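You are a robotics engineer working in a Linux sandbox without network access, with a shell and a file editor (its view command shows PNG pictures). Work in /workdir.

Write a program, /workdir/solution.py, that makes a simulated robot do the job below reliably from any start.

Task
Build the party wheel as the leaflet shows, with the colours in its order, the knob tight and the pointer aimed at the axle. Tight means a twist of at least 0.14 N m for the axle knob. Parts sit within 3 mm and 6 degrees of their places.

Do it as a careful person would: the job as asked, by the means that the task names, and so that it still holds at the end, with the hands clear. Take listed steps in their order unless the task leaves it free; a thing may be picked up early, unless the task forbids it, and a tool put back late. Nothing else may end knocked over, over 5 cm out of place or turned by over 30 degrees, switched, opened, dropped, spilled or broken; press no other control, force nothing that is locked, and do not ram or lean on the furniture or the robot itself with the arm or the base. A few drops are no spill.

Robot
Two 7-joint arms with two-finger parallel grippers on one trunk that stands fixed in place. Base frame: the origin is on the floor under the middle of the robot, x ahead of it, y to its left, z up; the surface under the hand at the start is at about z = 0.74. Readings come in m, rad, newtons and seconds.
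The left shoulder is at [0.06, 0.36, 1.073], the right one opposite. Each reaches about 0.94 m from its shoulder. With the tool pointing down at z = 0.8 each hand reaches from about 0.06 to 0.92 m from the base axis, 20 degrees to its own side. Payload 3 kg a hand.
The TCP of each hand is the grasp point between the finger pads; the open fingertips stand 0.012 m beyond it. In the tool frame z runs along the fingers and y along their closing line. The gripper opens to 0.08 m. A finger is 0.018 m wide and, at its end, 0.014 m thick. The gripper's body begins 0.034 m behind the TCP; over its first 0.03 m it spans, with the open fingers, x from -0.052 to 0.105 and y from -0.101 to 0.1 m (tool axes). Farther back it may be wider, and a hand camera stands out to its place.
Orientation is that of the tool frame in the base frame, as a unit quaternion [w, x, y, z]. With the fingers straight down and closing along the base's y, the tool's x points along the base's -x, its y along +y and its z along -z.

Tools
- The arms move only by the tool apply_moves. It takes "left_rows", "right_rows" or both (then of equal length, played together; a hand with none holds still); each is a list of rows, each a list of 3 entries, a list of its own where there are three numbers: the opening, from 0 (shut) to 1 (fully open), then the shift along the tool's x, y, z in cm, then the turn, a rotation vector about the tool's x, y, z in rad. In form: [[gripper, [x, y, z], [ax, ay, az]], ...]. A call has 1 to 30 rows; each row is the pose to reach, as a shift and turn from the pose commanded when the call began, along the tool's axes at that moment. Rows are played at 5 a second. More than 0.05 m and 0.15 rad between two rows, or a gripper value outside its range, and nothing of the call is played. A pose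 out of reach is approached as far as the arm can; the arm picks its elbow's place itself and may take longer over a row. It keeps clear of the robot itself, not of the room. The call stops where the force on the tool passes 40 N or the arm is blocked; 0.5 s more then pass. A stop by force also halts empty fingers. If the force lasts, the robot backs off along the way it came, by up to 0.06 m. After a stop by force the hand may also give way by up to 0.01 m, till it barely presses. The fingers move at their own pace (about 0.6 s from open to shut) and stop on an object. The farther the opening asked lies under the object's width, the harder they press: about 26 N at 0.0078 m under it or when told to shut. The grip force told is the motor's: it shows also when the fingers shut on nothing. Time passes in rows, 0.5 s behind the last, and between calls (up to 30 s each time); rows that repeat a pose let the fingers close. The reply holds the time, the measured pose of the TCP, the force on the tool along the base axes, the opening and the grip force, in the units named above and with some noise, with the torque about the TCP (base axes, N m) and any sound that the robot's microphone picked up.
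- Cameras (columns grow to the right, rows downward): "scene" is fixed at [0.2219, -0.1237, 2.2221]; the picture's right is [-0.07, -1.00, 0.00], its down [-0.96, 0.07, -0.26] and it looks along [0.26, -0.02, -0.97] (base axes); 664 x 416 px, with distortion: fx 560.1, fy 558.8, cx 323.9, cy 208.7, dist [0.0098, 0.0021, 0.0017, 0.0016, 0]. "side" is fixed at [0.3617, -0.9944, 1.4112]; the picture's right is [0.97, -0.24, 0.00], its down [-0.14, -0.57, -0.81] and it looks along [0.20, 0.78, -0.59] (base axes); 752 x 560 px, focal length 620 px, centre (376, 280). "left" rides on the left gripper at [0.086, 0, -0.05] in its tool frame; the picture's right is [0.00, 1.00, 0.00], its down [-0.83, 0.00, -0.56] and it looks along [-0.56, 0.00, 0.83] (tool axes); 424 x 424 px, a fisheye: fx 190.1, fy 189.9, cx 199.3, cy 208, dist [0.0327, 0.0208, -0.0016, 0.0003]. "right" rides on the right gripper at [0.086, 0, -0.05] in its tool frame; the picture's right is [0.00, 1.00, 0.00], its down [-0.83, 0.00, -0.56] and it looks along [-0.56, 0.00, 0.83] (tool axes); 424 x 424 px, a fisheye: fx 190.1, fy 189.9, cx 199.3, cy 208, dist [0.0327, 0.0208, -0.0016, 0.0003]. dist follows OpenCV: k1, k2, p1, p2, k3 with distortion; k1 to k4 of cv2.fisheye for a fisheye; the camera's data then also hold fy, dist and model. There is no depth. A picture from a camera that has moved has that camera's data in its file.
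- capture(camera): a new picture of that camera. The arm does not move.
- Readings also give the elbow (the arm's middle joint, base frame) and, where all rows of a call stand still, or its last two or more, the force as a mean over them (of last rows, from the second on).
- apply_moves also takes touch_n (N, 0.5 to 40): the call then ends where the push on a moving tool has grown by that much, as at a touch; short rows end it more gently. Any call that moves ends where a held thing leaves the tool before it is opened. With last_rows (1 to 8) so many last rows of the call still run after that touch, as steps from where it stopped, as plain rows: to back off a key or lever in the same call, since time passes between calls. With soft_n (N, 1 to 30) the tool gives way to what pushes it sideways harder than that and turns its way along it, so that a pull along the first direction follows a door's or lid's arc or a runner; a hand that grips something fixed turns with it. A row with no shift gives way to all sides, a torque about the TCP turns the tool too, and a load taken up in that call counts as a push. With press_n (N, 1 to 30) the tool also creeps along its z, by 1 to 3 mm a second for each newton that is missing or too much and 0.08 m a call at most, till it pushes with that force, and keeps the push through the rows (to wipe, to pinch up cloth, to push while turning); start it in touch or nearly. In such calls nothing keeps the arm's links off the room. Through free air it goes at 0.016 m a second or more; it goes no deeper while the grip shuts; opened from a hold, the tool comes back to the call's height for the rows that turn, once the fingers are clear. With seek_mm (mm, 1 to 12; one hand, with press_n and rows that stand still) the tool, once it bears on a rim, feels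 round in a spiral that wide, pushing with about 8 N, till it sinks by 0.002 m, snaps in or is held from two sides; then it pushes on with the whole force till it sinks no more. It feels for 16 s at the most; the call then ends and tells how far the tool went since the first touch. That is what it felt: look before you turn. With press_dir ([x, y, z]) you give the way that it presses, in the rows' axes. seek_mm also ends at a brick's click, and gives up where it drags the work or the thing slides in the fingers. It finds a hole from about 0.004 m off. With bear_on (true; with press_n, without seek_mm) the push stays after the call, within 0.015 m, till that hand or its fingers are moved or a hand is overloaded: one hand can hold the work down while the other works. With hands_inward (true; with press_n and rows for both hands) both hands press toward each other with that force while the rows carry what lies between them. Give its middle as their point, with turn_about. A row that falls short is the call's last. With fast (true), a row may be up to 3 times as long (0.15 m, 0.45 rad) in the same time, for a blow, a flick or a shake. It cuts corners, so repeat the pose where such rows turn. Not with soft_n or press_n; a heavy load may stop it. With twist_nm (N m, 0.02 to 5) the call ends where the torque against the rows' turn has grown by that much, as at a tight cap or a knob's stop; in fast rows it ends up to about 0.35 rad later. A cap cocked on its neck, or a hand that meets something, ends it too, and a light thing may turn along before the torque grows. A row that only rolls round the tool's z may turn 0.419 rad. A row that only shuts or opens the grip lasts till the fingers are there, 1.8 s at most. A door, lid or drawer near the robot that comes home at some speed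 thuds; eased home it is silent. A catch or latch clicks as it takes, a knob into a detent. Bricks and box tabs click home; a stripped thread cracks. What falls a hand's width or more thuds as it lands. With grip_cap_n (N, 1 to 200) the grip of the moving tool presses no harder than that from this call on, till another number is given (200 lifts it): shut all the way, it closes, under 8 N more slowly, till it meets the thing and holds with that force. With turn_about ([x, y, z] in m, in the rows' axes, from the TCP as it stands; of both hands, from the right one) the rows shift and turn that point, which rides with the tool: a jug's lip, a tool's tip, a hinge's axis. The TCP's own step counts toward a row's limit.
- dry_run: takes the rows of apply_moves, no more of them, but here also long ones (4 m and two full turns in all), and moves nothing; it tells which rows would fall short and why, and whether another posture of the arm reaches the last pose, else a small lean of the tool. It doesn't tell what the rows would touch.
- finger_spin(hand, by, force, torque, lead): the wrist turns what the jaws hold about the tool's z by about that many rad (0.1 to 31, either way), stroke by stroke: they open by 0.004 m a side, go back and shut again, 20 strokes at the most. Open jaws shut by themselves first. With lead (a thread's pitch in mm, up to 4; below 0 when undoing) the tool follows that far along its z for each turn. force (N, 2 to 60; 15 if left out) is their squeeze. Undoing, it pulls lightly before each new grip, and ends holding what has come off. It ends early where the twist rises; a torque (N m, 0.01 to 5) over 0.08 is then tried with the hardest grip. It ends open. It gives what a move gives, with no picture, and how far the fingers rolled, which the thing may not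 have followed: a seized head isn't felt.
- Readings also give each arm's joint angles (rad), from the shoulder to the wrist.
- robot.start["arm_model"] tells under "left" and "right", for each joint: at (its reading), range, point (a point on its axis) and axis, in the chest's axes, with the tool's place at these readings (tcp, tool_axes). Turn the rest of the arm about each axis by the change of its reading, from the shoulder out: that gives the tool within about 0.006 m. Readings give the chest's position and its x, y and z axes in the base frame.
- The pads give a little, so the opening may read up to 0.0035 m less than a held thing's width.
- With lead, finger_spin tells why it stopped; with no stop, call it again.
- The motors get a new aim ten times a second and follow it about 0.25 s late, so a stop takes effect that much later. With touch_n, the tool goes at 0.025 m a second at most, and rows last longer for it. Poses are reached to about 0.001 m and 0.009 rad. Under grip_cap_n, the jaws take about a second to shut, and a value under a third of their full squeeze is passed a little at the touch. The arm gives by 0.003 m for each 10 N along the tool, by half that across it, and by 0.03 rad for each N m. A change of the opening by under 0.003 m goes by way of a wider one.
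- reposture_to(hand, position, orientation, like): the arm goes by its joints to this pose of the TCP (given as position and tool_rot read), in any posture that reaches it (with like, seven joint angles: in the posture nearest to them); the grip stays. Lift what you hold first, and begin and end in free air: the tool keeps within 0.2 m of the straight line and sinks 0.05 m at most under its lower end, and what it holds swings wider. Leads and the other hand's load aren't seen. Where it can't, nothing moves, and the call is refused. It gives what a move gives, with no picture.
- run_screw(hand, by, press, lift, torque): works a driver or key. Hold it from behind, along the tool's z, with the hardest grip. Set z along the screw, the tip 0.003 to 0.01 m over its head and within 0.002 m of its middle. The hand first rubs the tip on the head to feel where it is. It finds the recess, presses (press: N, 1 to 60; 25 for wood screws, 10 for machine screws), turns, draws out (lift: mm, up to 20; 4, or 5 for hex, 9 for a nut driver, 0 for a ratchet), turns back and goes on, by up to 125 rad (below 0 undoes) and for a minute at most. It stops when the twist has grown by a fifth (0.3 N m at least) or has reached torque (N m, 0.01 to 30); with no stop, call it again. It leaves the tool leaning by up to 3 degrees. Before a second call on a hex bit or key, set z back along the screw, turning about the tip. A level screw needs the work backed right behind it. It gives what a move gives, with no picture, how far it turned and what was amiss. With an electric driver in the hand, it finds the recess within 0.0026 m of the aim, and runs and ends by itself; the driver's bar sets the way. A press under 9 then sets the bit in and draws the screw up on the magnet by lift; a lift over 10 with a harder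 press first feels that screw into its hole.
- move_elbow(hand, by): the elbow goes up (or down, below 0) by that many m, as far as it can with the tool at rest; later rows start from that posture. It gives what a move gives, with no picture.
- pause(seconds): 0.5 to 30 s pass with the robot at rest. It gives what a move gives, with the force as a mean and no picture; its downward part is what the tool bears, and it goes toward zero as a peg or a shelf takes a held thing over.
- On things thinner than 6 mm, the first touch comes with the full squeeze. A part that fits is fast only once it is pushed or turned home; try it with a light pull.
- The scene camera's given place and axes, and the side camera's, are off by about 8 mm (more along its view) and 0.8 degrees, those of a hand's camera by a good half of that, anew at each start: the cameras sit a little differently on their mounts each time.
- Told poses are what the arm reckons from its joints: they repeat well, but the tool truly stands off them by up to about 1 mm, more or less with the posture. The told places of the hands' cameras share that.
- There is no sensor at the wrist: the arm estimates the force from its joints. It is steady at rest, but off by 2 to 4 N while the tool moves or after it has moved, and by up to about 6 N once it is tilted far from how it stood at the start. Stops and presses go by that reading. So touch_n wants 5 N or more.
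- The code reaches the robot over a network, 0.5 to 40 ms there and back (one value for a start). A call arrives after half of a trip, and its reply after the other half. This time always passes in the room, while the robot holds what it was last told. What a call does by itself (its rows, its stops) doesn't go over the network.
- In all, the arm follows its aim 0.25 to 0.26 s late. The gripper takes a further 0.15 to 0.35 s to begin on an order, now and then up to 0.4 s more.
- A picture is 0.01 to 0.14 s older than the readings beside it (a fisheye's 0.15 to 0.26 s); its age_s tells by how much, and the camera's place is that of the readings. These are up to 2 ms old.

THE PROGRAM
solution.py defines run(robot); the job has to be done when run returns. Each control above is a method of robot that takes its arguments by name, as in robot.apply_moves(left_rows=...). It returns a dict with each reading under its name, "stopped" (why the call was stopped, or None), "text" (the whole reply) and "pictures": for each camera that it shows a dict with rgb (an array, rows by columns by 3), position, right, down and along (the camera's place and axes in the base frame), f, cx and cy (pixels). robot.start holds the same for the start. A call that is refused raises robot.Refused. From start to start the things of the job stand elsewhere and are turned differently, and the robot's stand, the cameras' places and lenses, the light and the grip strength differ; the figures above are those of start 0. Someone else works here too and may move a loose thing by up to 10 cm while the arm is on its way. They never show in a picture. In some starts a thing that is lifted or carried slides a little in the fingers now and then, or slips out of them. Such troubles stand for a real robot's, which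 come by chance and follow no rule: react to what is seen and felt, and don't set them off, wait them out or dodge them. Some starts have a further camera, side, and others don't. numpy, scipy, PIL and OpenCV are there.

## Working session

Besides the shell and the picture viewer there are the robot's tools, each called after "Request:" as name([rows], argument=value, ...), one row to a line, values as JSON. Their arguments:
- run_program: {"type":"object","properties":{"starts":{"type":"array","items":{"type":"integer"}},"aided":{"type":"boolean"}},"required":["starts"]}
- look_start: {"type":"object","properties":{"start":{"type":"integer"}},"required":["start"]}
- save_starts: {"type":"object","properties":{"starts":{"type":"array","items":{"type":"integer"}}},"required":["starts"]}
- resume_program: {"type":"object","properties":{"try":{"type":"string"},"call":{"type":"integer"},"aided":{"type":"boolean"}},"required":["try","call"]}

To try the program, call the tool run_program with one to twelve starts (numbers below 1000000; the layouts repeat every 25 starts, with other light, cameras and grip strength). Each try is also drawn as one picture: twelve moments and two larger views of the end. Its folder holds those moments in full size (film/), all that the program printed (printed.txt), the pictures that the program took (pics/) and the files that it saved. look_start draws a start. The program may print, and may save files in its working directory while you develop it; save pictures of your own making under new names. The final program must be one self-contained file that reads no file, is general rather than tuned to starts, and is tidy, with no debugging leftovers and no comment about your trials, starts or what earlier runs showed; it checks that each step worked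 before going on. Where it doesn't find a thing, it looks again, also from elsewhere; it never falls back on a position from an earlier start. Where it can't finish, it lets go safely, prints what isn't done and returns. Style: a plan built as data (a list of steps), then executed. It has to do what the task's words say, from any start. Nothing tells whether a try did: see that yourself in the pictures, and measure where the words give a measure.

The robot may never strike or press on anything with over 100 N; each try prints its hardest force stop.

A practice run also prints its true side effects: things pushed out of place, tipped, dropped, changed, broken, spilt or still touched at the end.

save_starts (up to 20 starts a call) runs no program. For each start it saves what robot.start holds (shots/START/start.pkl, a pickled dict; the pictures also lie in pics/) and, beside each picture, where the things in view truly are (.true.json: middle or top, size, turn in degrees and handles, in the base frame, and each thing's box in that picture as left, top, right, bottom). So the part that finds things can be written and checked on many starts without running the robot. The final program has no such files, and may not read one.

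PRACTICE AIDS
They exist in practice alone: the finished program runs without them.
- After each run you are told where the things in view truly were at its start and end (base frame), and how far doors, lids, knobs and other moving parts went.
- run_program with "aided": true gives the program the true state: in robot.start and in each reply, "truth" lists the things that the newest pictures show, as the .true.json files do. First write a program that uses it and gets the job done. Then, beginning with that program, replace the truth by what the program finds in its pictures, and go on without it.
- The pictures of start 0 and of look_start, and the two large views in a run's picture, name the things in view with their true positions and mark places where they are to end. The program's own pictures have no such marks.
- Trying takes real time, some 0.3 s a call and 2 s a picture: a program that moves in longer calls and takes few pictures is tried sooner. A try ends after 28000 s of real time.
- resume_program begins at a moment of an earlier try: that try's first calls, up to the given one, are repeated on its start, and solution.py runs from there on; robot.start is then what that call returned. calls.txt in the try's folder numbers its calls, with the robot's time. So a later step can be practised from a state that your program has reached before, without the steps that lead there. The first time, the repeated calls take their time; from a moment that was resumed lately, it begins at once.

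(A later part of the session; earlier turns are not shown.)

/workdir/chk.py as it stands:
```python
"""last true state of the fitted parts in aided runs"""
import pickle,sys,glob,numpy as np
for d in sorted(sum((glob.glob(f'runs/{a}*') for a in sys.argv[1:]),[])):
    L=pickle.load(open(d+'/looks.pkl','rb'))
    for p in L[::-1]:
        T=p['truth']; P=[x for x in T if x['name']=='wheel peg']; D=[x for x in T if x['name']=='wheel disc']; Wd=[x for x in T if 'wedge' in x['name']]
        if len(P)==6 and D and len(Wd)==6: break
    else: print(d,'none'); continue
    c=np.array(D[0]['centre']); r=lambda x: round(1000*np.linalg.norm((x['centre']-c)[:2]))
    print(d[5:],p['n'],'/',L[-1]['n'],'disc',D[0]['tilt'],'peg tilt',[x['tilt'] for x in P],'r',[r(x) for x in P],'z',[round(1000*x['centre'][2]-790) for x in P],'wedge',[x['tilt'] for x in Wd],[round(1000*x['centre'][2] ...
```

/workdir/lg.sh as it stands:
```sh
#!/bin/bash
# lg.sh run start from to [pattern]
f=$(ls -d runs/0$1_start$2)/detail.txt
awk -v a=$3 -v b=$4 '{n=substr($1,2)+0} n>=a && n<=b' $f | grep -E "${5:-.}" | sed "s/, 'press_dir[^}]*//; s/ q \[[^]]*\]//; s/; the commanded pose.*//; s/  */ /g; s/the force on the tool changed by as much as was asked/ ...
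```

Request:
run_program(starts=[228,237,238,239,244,226,230,233,234,235,243,248], aided=true)

```text
start 228: the program ran to its end; ended at 908 s after 442 calls; force stops 0; side effects: none; picture: runs/033_start228/film.png
truly, at the start (base frame, m): wheel plinth middle [0.56, -0.113, 0.78], turned 78.0 degrees; bearing ring middle [0.917, 0.169, 0.745], turned -170.0 degrees; wheel disc middle [0.572, 0.151, 0.758], turned 1.0 degrees; red wedge middle [0.598, -0.319, 0.751], turned 140.0 degrees; wheel peg middle [0.684, 0.284, 0.756], turned -39.0 degrees; yellow wedge middle [0.485, -0.482, 0.751], turned -117.0 degrees; wheel peg middle [0.519, 0.312, 0.756], turned -61.0 degrees; blue wedge middle [0.704, -0.518, 0.751], turned -83.0 degrees; wheel peg middle [0.704, -0.036, 0.756], turned 83.0 degrees; orange wedge middle [0.38, -0.209, 0.751], turned 90.0 degrees; wheel peg middle [0.682, 0.011, 0.756], turned -44.0 degrees; green wedge middle [0.865, -0.52, 0.751], turned 144.0 degrees; wheel peg middle [0.712, 0.023, 0.756], turned -83.0 degrees; purple wedge middle [0.675, -0.661, 0.751], turned -156.0 degrees; wheel peg middle [0.702, 0.12, 0.756], turned 86.0 degrees; hub washer middle [0.806, -0.119, 0.744], turned 87.0 degrees
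truly, at the end (base frame, m): wheel plinth middle [0.56, -0.114, 0.78], turned 78.0 degrees; wheel disc middle [0.554, -0.143, 0.786], turned -44.0 degrees; red wedge middle [0.601, -0.155, 0.788], turned 76.0 degrees; wheel peg middle [0.532, -0.232, 0.793], turned -82.0 degrees; yellow wedge middle [0.588, -0.108, 0.788], turned 137.0 degrees; wheel peg middle [0.621, -0.207, 0.793], turned 178.0 degrees; blue wedge middle [0.541, -0.098, 0.788], turned -164.0 degrees; wheel peg middle [0.576, -0.054, 0.793], turned 91.0 degrees; orange wedge middle [0.506, -0.132, 0.788], turned -104.0 degrees; wheel peg middle [0.642, -0.117, 0.793], turned -41.0 degrees; green wedge middle [0.521, -0.178, 0.788], turned -43.0 degrees; wheel peg middle [0.487, -0.08, 0.793], turned -70.0 degrees; purple wedge middle [0.567, -0.189, 0.788], turned 16.0 degrees; wheel peg middle [0.466, -0.169, 0.793], turned 26.0 degrees; hub washer middle [0.554, -0.143, 0.808], turned 119.0 degrees; pointer post middle [0.58, -0.019, 0.793], turned -102.0 degrees
[31 75s] ring onto the axle: the fingers did not close on the ring as they should
[35 84s] found ring [961.3 206.8   0. ] tilt 0 err[ 0.3 -0.2  0. ] tilt 0
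[36 84s] tow ring
[47 111s] found ring [898.6 268.3   0. ] tilt 0 err[ 0.6 -0.7  0. ] tilt 0
[195 348s] wedges into the disc: the green wedge slipped out of the fingers
[196 349s] wedges into the disc: the right arm stopped: stopped in row 3 (right hand): the held thing left the tool; the commanded pose is now the measured one
[199 356s] found green wedge [ 866.3 -519.9    0. ] tilt 0 err[ 1.3  0.1 -0.1] tilt 0
[207 370s] wedges into the disc: the green wedge slipped out of the fingers
[208 371s] wedges into the disc: the right arm stopped: stopped in row 2 (right hand): the held thing left the tool; the commanded pose is now the measured one
[211 378s] found green wedge [ 865.9 -519.3    0. ] tilt 0 err[ 0.9 -0.3 -0.1] tilt 0
[255 449s] slid peg 12.3 err[0.6 2.7 0.3] tilt 2 vs 0
[437 899s] probe True [ 0.5 -0.2]
[441 902s] The party wheel is built.
[442 908s] cpu 146

start 237: the program ran to its end; ended at 847 s after 394 calls; force stops 0; side effects: none; picture: runs/033_start237/film.png
truly, at the start (base frame, m): wheel plinth middle [0.553, -0.06, 0.78], turned -89.0 degrees; bearing ring middle [0.72, 0.084, 0.745], turned -104.0 degrees; wheel disc middle [0.583, 0.269, 0.758], turned 86.0 degrees; red wedge middle [0.673, -0.247, 0.751], turned 5.0 degrees; wheel peg middle [0.935, 0.28, 0.756], turned 17.0 degrees; yellow wedge middle [0.438, -0.319, 0.751], turned -59.0 degrees; wheel peg middle [0.598, 0.104, 0.756], turned 14.0 degrees; blue wedge middle [0.607, -0.4, 0.751], turned 1.0 degrees; wheel peg middle [0.681, 0.138, 0.756], turned 176.0 degrees; orange wedge middle [0.516, -0.506, 0.751], turned 91.0 degrees; wheel peg middle [0.75, 0.005, 0.756], turned 179.0 degrees; green wedge middle [0.778, -0.558, 0.751], turned -101.0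 degrees; wheel peg middle [0.836, 0.274, 0.756], turned -20.0 degrees; purple wedge middle [0.614, -0.549, 0.751], turned -170.0 degrees; wheel peg middle [0.903, 0.389, 0.756], turned -117.0 degrees; hub washer middle [0.413, -0.113, 0.744], turned 51.0 degrees
truly, at the end (base frame, m): wheel plinth middle [0.551, -0.058, 0.78], turned -89.0 degrees; bearing ring middle [0.55, -0.028, 0.763], turned -105.0 degrees; wheel disc middle [0.55, -0.028, 0.786], turned 29.0 degrees; red wedge middle [0.502, -0.027, 0.788], turned -91.0 degrees; wheel peg middle [0.63, 0.017, 0.793], turned -76.0 degrees; yellow wedge middle [0.525, -0.069, 0.788], turned -31.0 degrees; wheel peg middle [0.552, 0.064, 0.793], turned 43.0 degrees; blue wedge middle [0.573, -0.07, 0.788], turned 28.0 degrees; wheel peg middle [0.471, 0.02, 0.793], turned 161.0 degrees; orange wedge middle [0.599, -0.03, 0.788], turned 89.0 degrees; wheel peg middle [0.628, -0.076, 0.793], turned 178.0 degrees; green wedge middle [0.575, 0.014, 0.788], turned 149.0 degrees; wheel peg middle [0.47, -0.072, 0.793], turned -79.0 degrees; purple wedge middle [0.526, 0.015, 0.788], turned -151.0 degrees; wheel peg middle [0.548, -0.12, 0.793], turned -59.0 degrees; hub washer middle [0.55, -0.028, 0.808], turned 140.0 degrees
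[271 469s] slid peg 6.0 err[-0.8 -2.5 -0.9] tilt 1 vs 13
[289 506s] sits peg True 0.52/0.6 0.48/1.5 0.53/0.5 0.53/0.5 err[ 0.7 -0.4  0.8] tilt 0
[388 836s] probe True [ 0.3 -0. ]
[392 840s] The party wheel is built.
[394 847s] cpu 131

start 238: the program ran to its end; ended at 790 s after 378 calls; force stops 0; side effects: none; picture: runs/033_start238/film.png
truly, at the start (base frame, m): wheel plinth middle [0.498, -0.026, 0.78], turned -28.0 degrees; bearing ring middle [0.742, 0.014, 0.745], turned 168.0 degrees; wheel disc middle [0.499, 0.302, 0.758], turned 39.0 degrees; red wedge middle [0.666, -0.249, 0.751], turned 20.0 degrees; wheel peg middle [0.81, -0.006, 0.756], turned -111.0 degrees; yellow wedge middle [0.782, -0.413, 0.751], turned -100.0 degrees; wheel peg middle [0.799, 0.317, 0.756], turned 87.0 degrees; blue wedge middle [0.637, -0.359, 0.751], turned -89.0 degrees; wheel peg middle [0.748, 0.431, 0.746], turned -177.0 degrees; orange wedge middle [0.584, -0.485, 0.751], turned 84.0 degrees; wheel peg middle [0.802, 0.26, 0.756], turned 169.0 degrees; green wedge middle [0.689, -0.514, 0.751], turned -104.0 degrees; wheel peg middle [0.801, -0.173, 0.756], turned -61.0 degrees; purple wedge middle [0.412, -0.426, 0.751], turned -41.0 degrees; wheel peg middle [0.683, -0.084, 0.756], turned -97.0 degrees; hub washer middle [0.575, -0.252, 0.744], turned 51.0 degrees
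truly, at the end (base frame, m): wheel plinth middle [0.497, -0.026, 0.78], turned -28.0 degrees; bearing ring middle [0.471, -0.012, 0.763], turned 140.0 degrees; wheel disc middle [0.47, -0.012, 0.786], turned 32.0 degrees; red wedge middle [0.449, -0.054, 0.788], turned -28.0 degrees; wheel peg middle [0.548, 0.037, 0.793], turned 148.0 degrees; yellow wedge middle [0.496, -0.053, 0.788], turned 32.0 degrees; wheel peg middle [0.552, -0.054, 0.793], turned 14.0 degrees; blue wedge middle [0.519, -0.01, 0.788], turned 92.0 degrees; wheel peg middle [0.393, -0.061, 0.793], turned 62.0 degrees; orange wedge middle [0.494, 0.031, 0.788], turned 152.0 degrees; wheel peg middle [0.389, 0.03, 0.793], turned 97.0 degrees; green wedge middle [0.444, 0.03, 0.788], turned -147.0 degrees; wheel peg middle [0.467, 0.079, 0.793], turned -43.0 degrees; purple wedge middle [0.423, -0.014, 0.788], turned -88.0 degrees; wheel peg middle [0.474, -0.104, 0.793], turned -92.0 degrees; hub washer middle [0.471, -0.012, 0.808], turned 83.0 degrees
[199 343s] sits peg True 0.47/1.5 0.51/4.6 0.58/0.5 0.58/0.5 err[-0.4 -0.5  0.9] tilt 0
[372 780s] probe True [0.8 0.2]
[376 784s] The party wheel is built.
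[378 790s] cpu 122

start 239: the program ran to its end; ended at 784 s after 375 calls; force stops 0; side effects: none; picture: runs/033_start239/film.png
truly, at the start (base frame, m): wheel plinth middle [0.453, 0.025, 0.78], turned 126.0 degrees; bearing ring middle [0.889, 0.35, 0.745], turned -86.0 degrees; wheel disc middle [0.534, 0.286, 0.758], turned -88.0 degrees; red wedge middle [0.691, -0.148, 0.751], turned 111.0 degrees; wheel peg middle [0.714, 0.377, 0.756], turned 121.0 degrees; yellow wedge middle [0.545, -0.191, 0.751], turned -4.0 degrees; wheel peg middle [0.66, 0.035, 0.756], turned -163.0 degrees; blue wedge middle [0.784, -0.42, 0.751], turned -42.0 degrees; wheel peg middle [0.655, -0.031, 0.756], turned 5.0 degrees; orange wedge middle [0.547, -0.314, 0.751], turned -71.0 degrees; wheel peg middle [0.692, -0.003, 0.756], turned -148.0 degrees; green wedge middle [0.644, -0.458, 0.751], turned 107.0 degrees; wheel peg middle [0.723, 0.19, 0.756], turned -11.0 degrees; purple wedge middle [0.443, -0.403, 0.751], turned -68.0 degrees; wheel peg middle [0.83, 0.198, 0.756], turned 111.0 degrees; hub washer middle [0.769, 0.108, 0.744], turned 29.0 degrees
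truly, at the end (base frame, m): wheel plinth middle [0.452, 0.026, 0.78], turned 126.0 degrees; bearing ring middle [0.47, 0.002, 0.763], turned -20.0 degrees; wheel disc middle [0.471, 0.001, 0.786], turned -113.0 degrees; red wedge middle [0.509, 0.031, 0.788], turned 127.0 degrees; wheel peg middle [0.435, -0.083, 0.793], turned 83.0 degrees; yellow wedge middle [0.465, 0.05, 0.788], turned -174.0 degrees; wheel peg middle [0.379, -0.009, 0.793], turned -170.0 degrees; blue wedge middle [0.426, 0.02, 0.788], turned -113.0 degrees; wheel peg middle [0.416, 0.075, 0.793], turned 117.0 degrees; orange wedge middle [0.432, -0.027, 0.788], turned -53.0 degrees; wheel peg middle [0.507, 0.086, 0.793], turned -126.0 degrees; green wedge middle [0.477, -0.047, 0.788], turned 7.0 degrees; wheel peg middle [0.562, 0.012, 0.793], turned -67.0 degrees; purple wedge middle [0.515, -0.017, 0.788], turned 67.0 degrees; wheel peg middle [0.526, -0.072, 0.793], turned 102.0 degrees; hub washer middle [0.471, 0.001, 0.808], turned -10.0 degrees
[68 140s] moved yellow wedge 73 err[ 0.2  0.6 -0.1] tilt 0
[369 773s] probe True [-0.1  0.7]
[373 777s] The party wheel is built.
[375 784s] cpu 124

start 244: the program ran to its end; ended at 820 s after 390 calls; force stops 0; side effects: none; picture: runs/033_start244/film.png
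truly, at the start (base frame, m): wheel plinth middle [0.442, -0.126, 0.78], turned -148.0 degrees; bearing ring middle [0.629, -0.01, 0.745], turned -51.0 degrees; wheel disc middle [0.497, 0.242, 0.758], turned 79.0 degrees; red wedge middle [0.671, -0.293, 0.751], turned -163.0 degrees; wheel peg middle [0.705, -0.004, 0.756], turned -70.0 degrees; yellow wedge middle [0.578, -0.31, 0.751], turned -90.0 degrees; wheel peg middle [0.783, -0.012, 0.756], turned 141.0 degrees; blue wedge middle [0.818, -0.536, 0.751], turned 166.0 degrees; wheel peg middle [0.682, 0.103, 0.756], turned -145.0 degrees; orange wedge middle [0.798, -0.33, 0.751], turned -30.0 degrees; wheel peg middle [0.551, 0.054, 0.756], turned 100.0 degrees; green wedge middle [0.402, -0.462, 0.751], turned -41.0 degrees; wheel peg middle [0.622, -0.065, 0.756], turned 10.0 degrees; purple wedge middle [0.554, -0.496, 0.751], turned -13.0 degrees; wheel peg middle [0.486, 0.048, 0.756], turned -95.0 degrees; hub washer middle [0.504, -0.353, 0.744], turned 86.0 degrees
truly, at the end (base frame, m): wheel plinth middle [0.442, -0.127, 0.78], turned -148.0 degrees; bearing ring middle [0.467, -0.111, 0.763], turned -110.0 degrees; wheel disc middle [0.467, -0.111, 0.786], turned 34.0 degrees; red wedge middle [0.44, -0.071, 0.788], turned -146.0 degrees; wheel peg middle [0.391, -0.163, 0.793], turned -80.0 degrees; yellow wedge middle [0.419, -0.115, 0.788], turned -86.0 degrees; wheel peg middle [0.474, -0.203, 0.793], turned 72.0 degrees; blue wedge middle [0.446, -0.154, 0.788], turned -25.0 degrees; wheel peg middle [0.55, -0.151, 0.793], turned -155.0 degrees; orange wedge middle [0.494, -0.151, 0.788], turned 34.0 degrees; wheel peg middle [0.384, -0.072, 0.793], turned 88.0 degrees; green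 wedge middle [0.515, -0.108, 0.788], turned 95.0 degrees; wheel peg middle [0.543, -0.06, 0.793], turned 58.0 degrees; purple wedge middle [0.488, -0.067, 0.788], turned 154.0 degrees; wheel peg middle [0.461, -0.02, 0.793], turned -104.0 degrees; hub washer middle [0.467, -0.111, 0.808], turned 138.0 degrees
[384 808s] probe True [-0.3  0.5]
[388 811s] The party wheel is built.
[390 820s] cpu 133

start 226: the program ran to its end; ended at 846 s after 391 calls; force stops 0; side effects: none; picture: runs/033_start226/film.png
truly, at the start (base frame, m): wheel plinth middle [0.436, -0.175, 0.78], turned 146.0 degrees; bearing ring middle [0.75, -0.082, 0.745], turned 53.0 degrees; wheel disc middle [0.498, 0.118, 0.758], turned 66.0 degrees; red wedge middle [0.651, -0.4, 0.751], turned 167.0 degrees; wheel peg middle [0.839, -0.119, 0.756], turned 179.0 degrees; yellow wedge middle [0.481, -0.408, 0.751], turned -104.0 degrees; wheel peg middle [0.703, 0.236, 0.756], turned -32.0 degrees; blue wedge middle [0.711, -0.498, 0.751], turned 19.0 degrees; wheel peg middle [0.857, 0.191, 0.756], turned 114.0 degrees; orange wedge middle [0.556, -0.537, 0.751], turned 69.0 degrees; wheel peg middle [0.635, -0.188, 0.756], turned -130.0 degrees; green wedge middle [0.687, -0.603, 0.751], turned 174.0 degrees; wheel peg middle [0.738, -0.214, 0.756], turned 16.0 degrees; purple wedge middle [0.657, -0.724, 0.751], turned 115.0 degrees; wheel peg middle [0.702, 0.161, 0.756], turned 83.0 degrees; hub washer middle [0.798, -0.211, 0.744], turned 62.0 degrees
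truly, at the end (base frame, m): wheel plinth middle [0.435, -0.178, 0.78], turned 145.0 degrees; bearing ring middle [0.461, -0.196, 0.763], turned 92.0 degrees; wheel disc middle [0.46, -0.196, 0.786], turned 84.0 degrees; red wedge middle [0.488, -0.156, 0.788], turned 145.0 degrees; wheel peg middle [0.469, -0.104, 0.793], turned 98.0 degrees; yellow wedge middle [0.439, -0.151, 0.788], turned -156.0 degrees; wheel peg middle [0.376, -0.233, 0.793], turned -68.0 degrees; blue wedge middle [0.412, -0.191, 0.788], turned -96.0 degrees; wheel peg middle [0.535, -0.249, 0.793], turned 123.0 degrees; orange wedge middle [0.432, -0.234, 0.788], turned -36.0 degrees; wheel peg middle [0.45, -0.287, 0.793], turned -121.0 degrees; green wedge middle [0.479, -0.239, 0.788], turned 24.0 degrees; wheel peg middle [0.543, -0.158, 0.793], turned 26.0 degrees; purple wedge middle [0.508, -0.2, 0.788], turned 85.0 degrees; wheel peg middle [0.385, -0.142, 0.793], turned 48.0 degrees; hub washer middle [0.46, -0.196, 0.808], turned 71.0 degrees
[236 408s] sits peg True 0.32/1.6 0.44/3.8 0.37/0.4 0.37/0.4 err[ 0.4 -0.2  0.9] tilt 0
[363 797s] slid pointer 7.4  vs 18
[385 835s] probe True [-0.   0.4]
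[389 838s] The party wheel is built.
[391 846s] cpu 123

start 230: the program ran to its end; ended at 817 s after 393 calls; force stops 0; side effects: none; picture: runs/033_start230/film.png
truly, at the start (base frame, m): wheel plinth middle [0.617, -0.06, 0.78], turned -1.0 degrees; bearing ring middle [0.901, 0.224, 0.745], turned 8.0 degrees; wheel disc middle [0.516, 0.305, 0.758], turned 48.0 degrees; red wedge middle [0.673, -0.26, 0.751], turned -97.0 degrees; wheel peg middle [0.768, 0.066, 0.756], turned 12.0 degrees; yellow wedge middle [0.781, -0.305, 0.751], turned 83.0 degrees; wheel peg middle [0.734, 0.048, 0.756], turned 58.0 degrees; blue wedge middle [0.68, -0.363, 0.751], turned -146.0 degrees; wheel peg middle [0.639, 0.121, 0.756], turned -43.0 degrees; orange wedge middle [0.716, -0.528, 0.751], turned 126.0 degrees; wheel peg middle [0.869, 0.345, 0.756], turned -106.0 degrees; green wedge middle [0.448, -0.403, 0.751], turned -82.0 degrees; wheel peg middle [0.702, 0.215, 0.756], turned 175.0 degrees; purple wedge middle [0.452, -0.26, 0.751], turned -28.0 degrees; wheel peg middle [0.73, 0.447, 0.756], turned 158.0 degrees; hub washer middle [0.796, 0.006, 0.744], turned 147.0 degrees
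truly, at the end (base frame, m): wheel plinth middle [0.615, -0.06, 0.78], turned -1.0 degrees; bearing ring middle [0.585, -0.06, 0.763], turned 82.0 degrees; wheel disc middle [0.585, -0.059, 0.786], turned 1.0 degrees; red wedge middle [0.586, -0.107, 0.788], turned 1.0 degrees; wheel peg middle [0.677, -0.058, 0.793], turned 26.0 degrees; yellow wedge middle [0.628, -0.082, 0.788], turned 61.0 degrees; wheel peg middle [0.629, 0.021, 0.793], turned 105.0 degrees; blue wedge middle [0.628, -0.034, 0.788], turned 121.0 degrees; wheel peg middle [0.538, 0.02, 0.793], turned -58.0 degrees; orange wedge middle [0.584, -0.01, 0.788], turned -179.0 degrees; wheel peg middle [0.54, -0.139, 0.793], turned -60.0 degrees; green wedge middle [0.543, -0.035, 0.788], turned -118.0 degrees; wheel peg middle [0.493, -0.06, 0.793], turned 175.0 degrees; purple wedge middle [0.544, -0.083, 0.788], turned -59.0 degrees; wheel peg middle [0.632, -0.137, 0.793], turned 129.0 degrees; hub washer middle [0.585, -0.059, 0.808], turned -107.0 degrees
[172 299s] slid orange wedge 8.0 err[-0.4  0.5  0.2] tilt 2 vs 1
[359 762s] tow pointer
[371 783s] found pointer [ 834.1 -362.6    0. ] tilt 0 
[387 806s] probe True [0.4 0.3]
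[391 809s] The party wheel is built.
[393 816s] cpu 132

start 233: the program ran to its end; ended at 822 s after 393 calls; force stops 0; side effects: none; picture: runs/033_start233/film.png
truly, at the start (base frame, m): wheel plinth middle [0.553, -0.113, 0.78], turned -3.0 degrees; bearing ring middle [0.78, -0.044, 0.745], turned 119.0 degrees; wheel disc middle [0.587, 0.235, 0.758], turned 155.0 degrees; red wedge middle [0.657, -0.368, 0.751], turned 51.0 degrees; wheel peg middle [0.823, -0.149, 0.756], turned -24.0 degrees; yellow wedge middle [0.704, -0.654, 0.751], turned 164.0 degrees; wheel peg middle [0.713, 0.075, 0.756], turned 132.0 degrees; blue wedge middle [0.427, -0.552, 0.751], turned -24.0 degrees; wheel peg middle [0.749, -0.101, 0.756], turned 149.0 degrees; orange wedge middle [0.523, -0.356, 0.751], turned -162.0 degrees; wheel peg middle [0.572, -0.001, 0.756], turned -108.0 degrees; green wedge middle [0.898, -0.49, 0.751], turned 43.0 degrees; wheel peg middle [0.892, 0.127, 0.756], turned 64.0 degrees; purple wedge middle [0.537, -0.527, 0.751], turned 83.0 degrees; wheel peg middle [0.775, -0.177, 0.756], turned 39.0 degrees; hub washer middle [0.814, -0.228, 0.744], turned 31.0 degrees
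truly, at the end (base frame, m): wheel plinth middle [0.486, -0.148, 0.78], turned -3.0 degrees; bearing ring middle [0.455, -0.147, 0.763], turned 56.0 degrees; wheel disc middle [0.455, -0.146, 0.786], turned 117.0 degrees; red wedge middle [0.453, -0.193, 0.788], turned -3.0 degrees; wheel peg middle [0.364, -0.142, 0.793], turned -71.0 degrees; yellow wedge middle [0.496, -0.172, 0.788], turned 57.0 degrees; wheel peg middle [0.505, -0.069, 0.793], turned 129.0 degrees; blue wedge middle [0.499, -0.123, 0.788], turned 117.0 degrees; wheel peg middle [0.547, -0.151, 0.793], turned 118.0 degrees; orange wedge middle [0.458, -0.097, 0.788], turned 178.0 degrees; wheel peg middle [0.414, -0.065, 0.793], turned -110.0 degrees; green wedge middle [0.414, -0.119, 0.788], turned -123.0 degrees; wheel peg middle [0.498, -0.228, 0.793], turned 107.0 degrees; purple wedge middle [0.411, -0.169, 0.788], turned -62.0 degrees; wheel peg middle [0.406, -0.224, 0.793], turned 52.0 degrees; hub washer middle [0.455, -0.146, 0.808], turned 103.0 degrees
[32 74s] moved plinth 75 err[-0.5 -0.   0. ] tilt 0
[308 526s] sits peg True 0.44/0.3 0.43/0.5 0.35/1.5 0.35/1.6 err[1.  0.4 0.8] tilt 0
[387 813s] probe True [ 0.7 -0.1]
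[391 816s] The party wheel is built.
[393 822s] cpu 126

start 234: the program ran to its end; ended at 834 s after 396 calls; force stops 0; side effects: none; picture: runs/033_start234/film.png
truly, at the start (base frame, m): wheel plinth middle [0.522, -0.096, 0.78], turned -84.0 degrees; bearing ring middle [0.719, -0.201, 0.745], turned 14.0 degrees; wheel disc middle [0.575, 0.206, 0.758], turned -13.0 degrees; red wedge middle [0.868, -0.387, 0.751], turned -139.0 degrees; wheel peg middle [0.739, 0.35, 0.756], turned -78.0 degrees; yellow wedge middle [0.593, -0.299, 0.751], turned -78.0 degrees; wheel peg middle [0.843, 0.042, 0.756], turned -89.0 degrees; blue wedge middle [0.687, -0.357, 0.751], turned -106.0 degrees; wheel peg middle [0.823, 0.257, 0.756], turned 98.0 degrees; orange wedge middle [0.498, -0.368, 0.751], turned -104.0 degrees; wheel peg middle [0.889, 0.269, 0.756], turned 55.0 degrees; green wedge middle [0.814, -0.556, 0.751], turned -22.0 degrees; wheel peg middle [0.725, 0.004, 0.756], turned 162.0 degrees; purple wedge middle [0.402, -0.53, 0.751], turned -66.0 degrees; wheel peg middle [0.895, 0.228, 0.756], turned 150.0 degrees; hub washer middle [0.776, -0.026, 0.744], turned -10.0 degrees
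truly, at the end (base frame, m): wheel plinth middle [0.522, -0.097, 0.78], turned -84.0 degrees; bearing ring middle [0.519, -0.066, 0.763], turned 35.0 degrees; wheel disc middle [0.519, -0.067, 0.786], turned -23.0 degrees; red wedge middle [0.471, -0.073, 0.788], turned -83.0 degrees; wheel peg middle [0.604, -0.102, 0.793], turned -102.0 degrees; yellow wedge middle [0.5, -0.111, 0.788], turned -22.0 degrees; wheel peg middle [0.434, -0.031, 0.793], turned -21.0 degrees; blue wedge middle [0.548, -0.105, 0.788], turned 37.0 degrees; wheel peg middle [0.592, -0.011, 0.793], turned 13.0 degrees; orange wedge middle [0.567, -0.06, 0.788], turned 97.0 degrees; wheel peg middle [0.531, -0.158, 0.793], turned 108.0 degrees; green wedge middle [0.538, -0.022, 0.788], turned 158.0 degrees; wheel peg middle [0.507, 0.024, 0.793], turned -175.0 degrees; purple wedge middle [0.49, -0.029, 0.788], turned -142.0 degrees; wheel peg middle [0.446, -0.123, 0.793], turned -157.0 degrees; hub washer middle [0.518, -0.067, 0.808], turned -108.0 degrees
[232 402s] sits peg True 0.43/1.9 0.42/2.0 0.41/1.2 0.41/1.3 err[-1.  -1.8  0.8] tilt 0
[291 494s] sits peg True 0.37/1.5 0.37/1.7 0.55/0.6 0.55/0.6 err[ 0.3 -1.7  0.8] tilt 0
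[312 529s] sits peg True 0.49/2.2 0.46/2.6 0.55/0.5 0.55/0.5 err[ 0.  -2.1  0.8] tilt 0
[390 825s] probe True [0.  0.3]
[394 828s] The party wheel is built.
[396 834s] cpu 124

start 235: the program ran to its end; ended at 793 s after 377 calls; force stops 0; side effects: none; picture: runs/033_start235/film.png
truly, at the start (base frame, m): wheel plinth middle [0.484, -0.144, 0.78], turned 165.0 degrees; bearing ring middle [0.661, -0.105, 0.745], turned -73.0 degrees; wheel disc middle [0.567, 0.254, 0.758], turned -44.0 degrees; red wedge middle [0.496, -0.453, 0.751], turned -91.0 degrees; wheel peg middle [0.83, 0.212, 0.756], turned -113.0 degrees; yellow wedge middle [0.608, -0.304, 0.751], turned -11.0 degrees; wheel peg middle [0.837, 0.417, 0.756], turned 97.0 degrees; blue wedge middle [0.624, -0.402, 0.751], turned -16.0 degrees; wheel peg middle [0.799, -0.073, 0.756], turned -59.0 degrees; orange wedge middle [0.501, -0.301, 0.751], turned 9.0 degrees; wheel peg middle [0.734, -0.001, 0.756], turned -93.0 degrees; green wedge middle [0.734, -0.371, 0.751], turned -2.0 degrees; wheel peg middle [0.914, 0.206, 0.756], turned -27.0 degrees; purple wedge middle [0.832, -0.518, 0.751], turned -135.0 degrees; wheel peg middle [0.62, 0.087, 0.756], turned -17.0 degrees; hub washer middle [0.543, 0.049, 0.744], turned 48.0 degrees
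truly, at the end (base frame, m): wheel plinth middle [0.483, -0.144, 0.78], turned 165.0 degrees; bearing ring middle [0.513, -0.153, 0.763], turned -28.0 degrees; wheel disc middle [0.513, -0.153, 0.786], turned -76.0 degrees; red wedge middle [0.527, -0.106, 0.788], turned 164.0 degrees; wheel peg middle [0.425, -0.127, 0.793], turned -154.0 degrees; yellow wedge middle [0.48, -0.119, 0.788], turned -136.0 degrees; wheel peg middle [0.601, -0.178, 0.793], turned 63.0 degrees; blue wedge middle [0.466, -0.164, 0.788], turned -76.0 degrees; wheel peg middle [0.491, -0.063, 0.793], turned -135.0 degrees; orange wedge middle [0.5, -0.198, 0.788], turned -16.0 degrees; wheel peg middle [0.579, -0.089, 0.793], turned -76.0 degrees; green wedge middle [0.546, -0.188, 0.788], turned 44.0 degrees; wheel peg middle [0.447, -0.217, 0.793], turned 17.0 degrees; purple wedge middle [0.561, -0.141, 0.788], turned 104.0 degrees; wheel peg middle [0.535, -0.242, 0.793], turned -46.0 degrees; hub washer middle [0.513, -0.153, 0.808], turned 32.0 degrees
[114 203s] slid blue wedge 3.7 err[ 0.4  0.  -0.4] tilt 4 vs 3
[171 290s] slid purple wedge 3.4 err[-0.1 -0.2 -0.9] tilt 6 vs 4
[208 349s] slid peg 9.1 err[-0.3  2.2 -0.1] tilt 1 vs 0
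[271 457s] sits peg True 0.49/1.2 0.48/1.4 0.54/0.7 0.53/0.7 err[ 0.4 -1.2  0.8] tilt 0
[371 784s] probe True [-0.2  0.4]
[375 788s] The party wheel is built.
[377 793s] cpu 128

start 243: the program ran to its end; ended at 860 s after 397 calls; force stops 0; side effects: none; picture: runs/033_start243/film.png
truly, at the start (base frame, m): wheel plinth middle [0.487, -0.233, 0.78], turned -140.0 degrees; bearing ring middle [0.869, 0.136, 0.745], turned -83.0 degrees; wheel disc middle [0.588, 0.106, 0.758], turned 74.0 degrees; red wedge middle [0.684, -0.313, 0.751], turned 90.0 degrees; wheel peg middle [0.689, 0.257, 0.756], turned -94.0 degrees; yellow wedge middle [0.447, -0.438, 0.751], turned 37.0 degrees; wheel peg middle [0.796, -0.043, 0.756], turned 12.0 degrees; blue wedge middle [0.405, -0.563, 0.751], turned 99.0 degrees; wheel peg middle [0.735, 0.19, 0.756], turned 172.0 degrees; orange wedge middle [0.559, -0.501, 0.751], turned -122.0 degrees; wheel peg middle [0.832, 0.078, 0.756], turned -136.0 degrees; green wedge middle [0.739, -0.416, 0.751], turned -56.0 degrees; wheel peg middle [0.78, -0.16, 0.756], turned -46.0 degrees; purple wedge middle [0.869, -0.511, 0.751], turned -96.0 degrees; wheel peg middle [0.738, 0.102, 0.746], turned 89.0 degrees; hub washer middle [0.68, -0.132, 0.744], turned 136.0 degrees
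truly, at the end (base frame, m): wheel plinth middle [0.485, -0.235, 0.78], turned -140.0 degrees; bearing ring middle [0.508, -0.215, 0.763], turned -57.0 degrees; wheel disc middle [0.508, -0.216, 0.786], turned 40.0 degrees; red wedge middle [0.477, -0.179, 0.788], turned -140.0 degrees; wheel peg middle [0.524, -0.306, 0.793], turned 126.0 degrees; yellow wedge middle [0.461, -0.224, 0.788], turned -80.0 degrees; wheel peg middle [0.578, -0.157, 0.793], turned -83.0 degrees; blue wedge middle [0.491, -0.262, 0.788], turned -21.0 degrees; wheel peg middle [0.595, -0.247, 0.793], turned -11.0 degrees; orange wedge middle [0.539, -0.252, 0.788], turned 40.0 degrees; wheel peg middle [0.421, -0.185, 0.793], turned -113.0 degrees; green wedge middle [0.555, -0.207, 0.788], turned 100.0 degrees; wheel peg middle [0.437, -0.275, 0.793], turned -65.0 degrees; purple wedge middle [0.525, -0.17, 0.788], turned 160.0 degrees; wheel peg middle [0.492, -0.125, 0.793], turned 85.0 degrees; hub washer middle [0.508, -0.216, 0.808], turned 116.0 degrees
[191 343s] slid peg 2.1 err[-0.3 -1.8  0.9] tilt 1 vs 4
[202 362s] sits peg True 0.41/2.3 0.40/2.9 0.47/0.5 0.47/0.5 err[-0.5 -1.2  0.8] tilt 0
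[263 466s] sits peg True 0.50/1.1 0.49/1.2 0.54/0.6 0.54/0.5 err[ 1.1 -0.2  0.8] tilt 0
[362 801s] tow pointer
[374 824s] found pointer [ 768.3 -351.5    0. ] tilt 0 
[391 852s] probe True [0.1 0.1]
[395 855s] The party wheel is built.
[397 860s] cpu 129

start 248: the program ran to its end; ended at 1273 s after 594 calls; force stops 1, the hardest at 40 N; side effects: none; picture: runs/033_start248/film.png
truly, at the start (base frame, m): wheel plinth middle [0.606, -0.205, 0.78], turned -89.0 degrees; bearing ring middle [0.817, -0.264, 0.745], turned -123.0 degrees; wheel disc middle [0.651, 0.103, 0.758], turned -178.0 degrees; red wedge middle [0.494, -0.589, 0.751], turned 160.0 degrees; wheel peg middle [0.715, -0.091, 0.756], turned 116.0 degrees; yellow wedge middle [0.527, -0.403, 0.751], turned -37.0 degrees; wheel peg middle [0.786, 0.054, 0.756], turned 138.0 degrees; blue wedge middle [0.647, -0.411, 0.751], turned -141.0 degrees; wheel peg middle [0.894, 0.241, 0.756], turned -177.0 degrees; orange wedge middle [0.575, -0.775, 0.751], turned -169.0 degrees; wheel peg middle [0.809, -0.082, 0.756], turned 7.0 degrees; green wedge middle [0.728, -0.579, 0.751], turned -107.0 degrees; wheel peg middle [0.884, -0.175, 0.756], turned -109.0 degrees; purple wedge middle [0.611, -0.558, 0.751], turned -122.0 degrees; wheel peg middle [0.562, -0.048, 0.756], turned -9.0 degrees; hub washer middle [0.733, -0.183, 0.744], turned 172.0 degrees
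truly, at the end (base frame, m): wheel plinth middle [0.606, -0.205, 0.78], turned -89.0 degrees; bearing ring middle [0.605, -0.175, 0.763], turned -120.0 degrees; wheel disc middle [0.606, -0.175, 0.786], turned 152.0 degrees; red wedge middle [0.557, -0.176, 0.788], turned -88.0 degrees; wheel peg middle [0.603, -0.083, 0.793], turned -136.0 degrees; yellow wedge middle [0.583, -0.217, 0.788], turned -28.0 degrees; wheel peg middle [0.528, -0.223, 0.793], turned 170.0 degrees; blue wedge middle [0.632, -0.217, 0.788], turned 32.0 degrees; wheel peg middle [0.609, -0.266, 0.793], turned 139.0 degrees; orange wedge middle [0.655, -0.173, 0.788], turned 93.0 degrees; wheel peg middle [0.687, -0.219, 0.793], turned -127.0 degrees; green wedge middle [0.629, -0.131, 0.788], turned 153.0 degrees; wheel peg middle [0.684, -0.127, 0.793], turned 150.0 degrees; purple wedge middle [0.58, -0.133, 0.788], turned -148.0 degrees; wheel peg middle [0.525, -0.131, 0.793], turned -70.0 degrees; hub washer middle [0.605, -0.175, 0.808], turned -111.0 degrees
[87 162s] moved yellow wedge 57 err[ 1.   0.4 -0.1] tilt 0
[117 201s] slid purple wedge 3.0 err[ 0.1 -0.2  0.9] tilt 3 vs 4
[354 780s] sits post False 0.16/1.7 0.17/3.6 0.15/1.2 0.15/1.2 -0.00/1.0 0.00/3.7 
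[354 780s] post into the socket: the post does not sit right
[367 840s] found post [644.1 -52.1   0.6] tilt 0 
[376 860s] post into the socket: the post can't be brought to its place
[395 889s] slid post 16.2  vs 1
[406 909s] sits post True 0.20/1.2 0.26/2.9 0.22/1.5 0.22/1.5 
[407 909s] tow pointer
[418 932s] found pointer [ 789.2 -482.9    0. ] tilt 0 
[435 960s] probe True [0.1 0.3]
[443 972s] sits pointer False -0.01/1.3 -0.00/3.2 -0.01/1.5 -0.00/3.2 -0.01/1.0 -0.00/4.9 
[445 978s] pointer onto the post: the pointer does not sit right
[452 1002s] found pointer [ 730.3 -206.9    0. ] tilt 0 
[453 1002s] tow pointer
[465 1037s] found pointer [ 792.3 -145.3    0. ] tilt 0 
[480 1067s] probe True [0.2 0.4]
[488 1079s] sits pointer False -0.01/1.1 -0.01/3.6 -0.01/0.5 0.00/0.5 -0.01/0.8 -0.00/5.5 
[490 1085s] pointer onto the post: the pointer does not sit right
[493 1090s] found pointer [ 621.  -349.4    0. ] tilt 0 
[494 1090s] tow pointer
[506 1119s] found pointer [ 539.7 -382.1    0. ] tilt 0 
[523 1147s] probe True [-0.3 -0.1]
[531 1158s] sits pointer False -0.00/1.3 0.00/4.7 -0.00/1.6 0.01/0.8 -0.00/0.9 0.00/1.7 
[533 1163s] pointer onto the post: the pointer does not sit right
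[536 1169s] found pointer [ 579.5 -360.7    0. ] tilt 0 
[568 1225s] probe True [ 0.2 -0. ]
[576 1236s] sits pointer False 0.01/2.0 0.02/4.7 -0.00/1.1 0.02/3.9 -0.00/1.6 0.01/4.3 
[578 1242s] pointer onto the post: the pointer does not sit right
[581 1247s] found pointer [ 618.7 -371.6   10. ] tilt 90 
[582 1247s] tow pointer
[592 1270s] Stopped: the parts keep moving. Not done: pointer onto the post.
[594 1273s] cpu 288
```

```bash
cd /workdir && W=200 ./lg.sh 33 248 328 408; python chk.py 033
```

```text
[328 740s] r finger_spin {'by': 25, 'lead': 1.0, 'torque': 0.22} [ 606.2 -175. 93.9] F [ 0.4 -0.5 0.9] w 44.8 fingers rolled: 0.035 | strokes: 2 | stopped: the twist at the wrist rose to the torque as
[329 742s] r 1 [ 606.2 -175. 93.9] F [ 0.3 -0.4 0.8] w 43.2 
[330 743s] r 4 [ 605.8 -175.5 143.7] F [ 0.8 0. -1.4] w 43.2 
[331 743s] look right disc s-1.00 d1.0/0.2 err[ 1.2 -0.2 0. ] tilt 0
[331 743s] SITS knob True 0.46/0.2 0.46/0.2 
[332 743s] CHOOSE fit_in post right at [ 737.1 -415.1 5. ] lean 0 roll 7 cost 0.1 slack 0.124 to [644.4 -54. ]
[333 747s] r 8 [ 737.3 -415.1 105.1] F [ 0.1 -0.9 0.7] w 29.2 
[334 747s] look right stand s0.50 d2.0/0.2 ; post s-1.00 d2.0/0.2 
[335 748s] r 2 [ 738.6 -416.1 90.4] F [ 0.2 -1.1 0.6] w 29.2 
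[336 751s] r 8 {'touch_n': 10} [ 738.6 -415.9 55.1] F [ 0.3 -0.4 0.5] w 29.2 
[337 752s] r 1 [ 738.6 -416. 55.2] F [ 0.3 -0.4 0.2] w 15.4 
[338 752s] hold post J [ 0.8 -0.1 -0.8] [-0. 0.3 0.1] vs 1
[339 754s] r 4 [ 739. -416.8 104.7] F [ 0.7 -0.9 -0.9] w 15.4 
[340 757s] r 12 [644. -53.3 151.9] F [-0.9 0. -0.6] w 15.4 
[341 757s] look right disc s-1.00 d1.6/0.1 err[0.3 1.1 0. ] tilt 0
[341 757s] hold post C [-0.1 0.2 -0.1] [ 0. -0.3 0.1] vs 1
[342 762s] r 14 {'touch_n': 8} [644.5 -53.1 86. ] F [0.1 0.8 0.6] w 15.4 
[343 762s] look right disc s-1.00 d0.2/-0.2 err[0.3 1.3 0. ] tilt 0
[343 762s] hold post C [ 0.1 -0. 0. ] [0. 0.2 0. ] vs 0
[344 764s] r 2 [643.3 -52.1 83.8] F [0.8 0.3 1. ] w 15.4 
[345 765s] r 2 [643.7 -51.1 85. ] F [ 0.6 -0.4 0.8] w 15.4 
[346 766s] r 2 [644.3 -52.4 84.3] F [1.1 0.2 0.2] w 15.4 
[347 769s] r 10 {'touch_n': 6} [644.2 -51.6 65.5] F [ 0.9 -0.7 -0.1] w 15.4 
[347 769s] down True [ 0.3 0.3 -1.9]
[347 769s] insert True
[348 770s] r 1 [644.1 -51.7 65.5] F [ 1.2 -1.2 0.1] w 29.4 
[349 772s] r 4 [644.5 -52.1 115.7] F [ 0.3 -0.3 -0.4] w 29.4 
[350 772s] look right disc s-1.00 d0.5/0.3 err[0.8 1.2 0. ] tilt 0
[351 776s] r 11 [641. -51.5 107. ] F [0.9 0.4 0.4] w 79.9 
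[352 776s] look right 
[353 780s] r 8 [643.9 -53.8 108.8] F [ 1.3 -0.2 -0.3] w 79.9 
[354 780s] look right plinth s-1.00 d15.5/28.7 err[-5.8 59.2 0. ] tilt 0
[354 780s] SITS post False 0.16/1.7 0.17/3.6 0.15/1.2 0.15/1.2 -0.00/1.0 0.00/3.7 
[354 780s] PRINT sits post False 0.16/1.7 0.17/3.6 0.15/1.2 0.15/1.2 -0.00/1.0 0.00/3.7 
[354 780s] PRINT post into the socket: the post does not sit right
[355 783s] r 4 [644. -53.5 158.9] F [ 0.2 1. -0.3] w 79.9 
[356 786s] r 12 [554.1 -65.6 199.6] F [ 0.8 0.1 -0.3] w 79.9 
[357 786s] look right 
[358 792s] r 13 [566.7 -25.3 200.2] F [ 0.6 -1. 0.1] w 79.9 
[359 792s] look right plinth s-1.00 d13.3/-27.4 err[ 8.3 58. 0. ] tilt 0
[360 799s] r 25 [601. -73.1 199.7] F [0.2 0.5 0.1] w 79.9 
[361 799s] look right 
[361 799s] weigh post 3 0.35 [644.2 -52.5 37.3] tilt 2 
[361 799s] weigh post 3 0.35 [644.2 -52.5 37.3] tilt 2 
[361 799s] weigh post 3 0.22 [644. -52.3 54. ] tilt 0 
[362 830s] r 3 [644.8 -52.9 127.2] F [ 1.9 -0.1 0.5] w 79.9 
[363 830s] look right plinth s-1.00 d13.3/-25.1 err[19.8 53.7 0. ] tilt 0
[364 835s] r 14 [643.6 -52.2 127.7] F [ 0.8 0.7 -0.8] w 79.9 
[365 835s] look right 
[366 840s] r 14 [644.5 -52.6 126.7] F [ 0.8 -1. -0.6] w 79.9 
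[367 840s] look right plinth s-1.00 d6.3/0.0 err[20.9 47.4 0. ] tilt 0
[367 840s] weigh post 6 0.46 [644. -52. 36.6] tilt 0 
[367 840s] PRINT found post [644.1 -52.1 0.6] tilt 0 
[368 848s] r 15 [ 438.2 -619.5 290.3] F [0.2 0.1 0.1] w 79.9 
[369 848s] CHOOSE fit_in post left at [644.1 -52.1 0.6] lean -0 roll 71 cost 0.2 slack 0.088 to [691.2 -86.1]
[370 852s] l 18 [643.5 -51. 99.8] F [ 0.5 -2.8 0.6] w 29.7 
[371 852s] look left post s0.01 d1.4/0.1 
[372 854s] l 2 [642.8 -52.3 86.4] F [-0.3 0. 0.9] w 29.7 
[373 856s] l 8 {'touch_n': 10} [642.5 -52.2 49.7] F [-0.1 0.8 -0.7] w 29.7 
[374 858s] l 1 [642.5 -52.3 49.9] F [ 0.3 0.4 -0.7] w 15.4 
[375 858s] hold post K [-0.4 0.1 -0.2] [ 0. -1. -0.1] vs 1
[376 860s] l 4 [641.9 -50.7 101.2] F [ 1.2 2.2 -1.1] w 15.4 
[376 860s] PRINT post into the socket: the post can't be brought to its place
[377 861s] l 4 [642. -51.1 150.6] F [-0.4 0.3 -1.6] w 15.4 
[378 863s] l 5 [499.7 -20.5 99.3] F [1.2 1.3 1. ] w 15.4 
[379 863s] look left 
[379 863s] hold post C [-0.3 -0.1 0.5] [ 0. -0.6 -0. ] vs 1
[380 865s] l 2 [500.7 -20.4 64.2] F [ 0.7 -1.2 0.6] w 15.4 
[381 868s] l 9 {'touch_n': 5} [500.4 -20.6 49.7] F [ 1.1 -0.8 0.2] w 15.4 row 9: TOUCH
[382 869s] l 2 {'touch_n': 5} [500.7 -20.7 49.7] F [1.3 0.2 1.5] w 15.4 row 2: TOUCH
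[383 870s] l 1 [500.2 -20.5 49.7] F [0.8 0.6 1.2] w 29.4 
[384 871s] l 4 [500. -20.1 100. ] F [-1.2 1.4 -1.1] w 29.4 
[385 875s] l 15 [449.3 439.6 289.7] F [ 0.7 -1.6 0.3] w 29.4 
[386 875s] CHOOSE fit_in post right at [500. -20. 0.] lean 0 roll 52 cost 0.2 slack 0.245 to [ 721.2 -125.4]
[387 879s] r 16 [498.9 -19.8 99.5] F [ 0.4 -0.6 -1.4] w 29.4 
[388 879s] look right post s0.36 d2.5/2.6 
[389 881s] r 2 [501.3 -17.8 85.4] F [-0.3 -0.9 0.3] w 29.4 
[390 883s] r 8 {'touch_n': 10} [499.9 -16.8 50.2] F [ 0.5 0.6 -0.8] w 29.4 
[391 884s] r 1 [499.8 -17.9 50.2] F [ 0.7 0.6 -1.1] w 15.4 
[392 884s] hold post J [ 0.9 0.1 -0.8] [ 0. 0. -0.1] vs 0
[393 886s] r 4 [500.6 -17.5 99.7] F [1. 0.8 0. ] w 14.6 
[394 889s] r 13 [ 721.9 -125.4 152. ] F [ 0.6 -0.1 -0.5] w 14.6 
[395 889s] look right disc s-1.00 d2.8/-0.0 err[1.1 0.5 0. ] tilt 0
[395 889s] PRINT slid post 16.2 vs 1
[395 889s] hold post C [-0.5 -0.5 16.1] [-0. -0.5 -0.2] vs 1
[396 894s] r 11 {'touch_n': 8} [ 724. -124.6 101.1] F [-0.1 0. 0.2] w 14.6 
[397 894s] look right disc s-1.00 d0.5/0.1 err[1.4 0.1 0. ] tilt 0
[397 894s] hold post C [ 0.1 -0. -0.1] [ 0. 0.1 -0.1] vs 0
[398 896s] r 2 [ 723.9 -124.6 101.1] F [ 0. -0.1 0.1] w 14.6 
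[399 897s] r 2 [ 724.9 -124.1 99.8] F [ 0.2 0. -0.9] w 14.6 
[400 898s] r 2 [ 723.5 -124.7 101. ] F [ 0.6 -0.3 -0.4] w 14.6 
[401 902s] r 18 {'touch_n': 6} [ 724.6 -125.2 65.6] F [0.8 1.5 1.2] w 14.6 
[401 902s] down True [ 0.3 -0.5 -17.9]
[401 902s] insert True
[402 903s] r 1 [ 724.7 -125.1 64.4] F [1.2 1.5 1. ] w 29.7 
[403 905s] r 4 [ 724.3 -124.5 114.9] F [ 1.4 0.3 -1. ] w 29.7 
[404 905s] look right disc s-1.00 d0.4/-0.0 err[1.2 0.3 0. ] tilt 0
[405 909s] r 11 [ 724.3 -125.3 108.1] F [ 0.6 -0.3 -0.5] w 79.9 
[406 909s] look right 
[406 909s] SITS post True 0.20/1.2 0.26/2.9 0.22/1.5 0.22/1.5 
[406 909s] PRINT sits post True 0.20/1.2 0.26/2.9 0.22/1.5 0.22/1.5 
[407 909s] CHOOSE tow pointer right at [ 880. -481.7 0. ] lean 25 roll 130 cost 0.6 slack 0.047 to [ 790. -481.7]
[407 909s] PRINT tow pointer
[408 916s] r 11 [ 842.2 -503.7 75.9] F [ 1. -1. 1.1] w 79.9 
033_start226 389 / 389 disc 0 peg tilt [0, 0, 0, 0, 0, 0] r [92, 92, 92, 92, 91, 92] z [3, 3, 3, 3, 3, 3] wedge [0, 0, 0, 0, 0, 0] [8, 8, 8, 8, 8, 8]
033_start228 441 / 441 disc 0 peg tilt [0, 0, 0, 0, 0, 0] r [92, 93, 92, 92, 92, 92] z [3, 3, 3, 3, 3, 3] wedge [0, 0, 0, 0, 0, 0] [8, 8, 8, 8, 8, 8]
033_start230 391 / 391 disc 0 peg tilt [0, 0, 0, 0, 0, 0] r [92, 91, 92, 92, 92, 91] z [3, 3, 3, 3, 3, 3] wedge [0, 0, 0, 0, 0, 0] [8, 8, 8, 8, 8, 8]
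033_start233 391 / 391 disc 0 peg tilt [0, 0, 0, 0, 0, 0] r [91, 92, 92, 91, 93, 92] z [3, 3, 3, 3, 3, 3] wedge [0, 0, 0, 0, 0, 0] [8, 8, 8, 8, 8, 8]
033_start234 394 / 394 disc 0 peg tilt [0, 0, 0, 0, 0, 0] r [92, 92, 92, 92, 92, 92] z [3, 3, 3, 3, 3, 3] wedge [0, 0, 0, 0, 0, 0] [8, 8, 8, 8, 8, 8]
033_start235 375 / 375 disc 0 peg tilt [0, 0, 0, 0, 0, 0] r [92, 91, 93, 92, 92, 92] z [3, 3, 3, 3, 3, 3] wedge [0, 0, 0, 0, 0, 0] [8, 8, 8, 8, 8, 8]
033_start237 392 / 392 disc 0 peg tilt [0, 0, 0, 0, 0, 0] r [92, 92, 92, 92, 91, 92] z [3, 3, 3, 3, 3, 3] wedge [0, 0, 0, 0, 0, 0] [8, 8, 8, 8, 8, 8]
033_start238 376 / 376 disc 0 peg tilt [0, 0, 0, 0, 0, 0] r [92, 92, 91, 91, 91, 92] z [3, 3, 3, 3, 3, 3] wedge [0, 0, 0, 0, 0, 0] [8, 8, 8, 8, 8, 8]
033_start239 373 / 373 disc 0 peg tilt [0, 0, 0, 0, 0, 0] r [91, 93, 92, 92, 92, 91] z [3, 3, 3, 3, 3, 3] wedge [0, 0, 0, 0, 0, 0] [8, 8, 8, 8, 8, 8]
033_start243 395 / 395 disc 0 peg tilt [0, 0, 0, 0, 0, 0] r [91, 92, 92, 92, 92, 92] z [3, 3, 3, 3, 3, 3] wedge [0, 0, 0, 0, 0, 0] [8, 8, 8, 8, 8, 8]
033_start244 388 / 388 disc 0 peg tilt [0, 0, 0, 0, 0, 0] r [92, 92, 92, 92, 92, 91] z [3, 3, 3, 3, 3, 3] wedge [0, 0, 0, 0, 0, 0] [8, 8, 8, 8, 8, 8]
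033_start248 584 / 584 disc 0 peg tilt [0, 0, 0, 0, 0, 0] r [92, 92, 91, 92, 92, 92] z [3, 3, 3, 3, 3, 3] wedge [0, 0, 0, 0, 0, 0] [8, 8, 8, 8, 8, 8]
```

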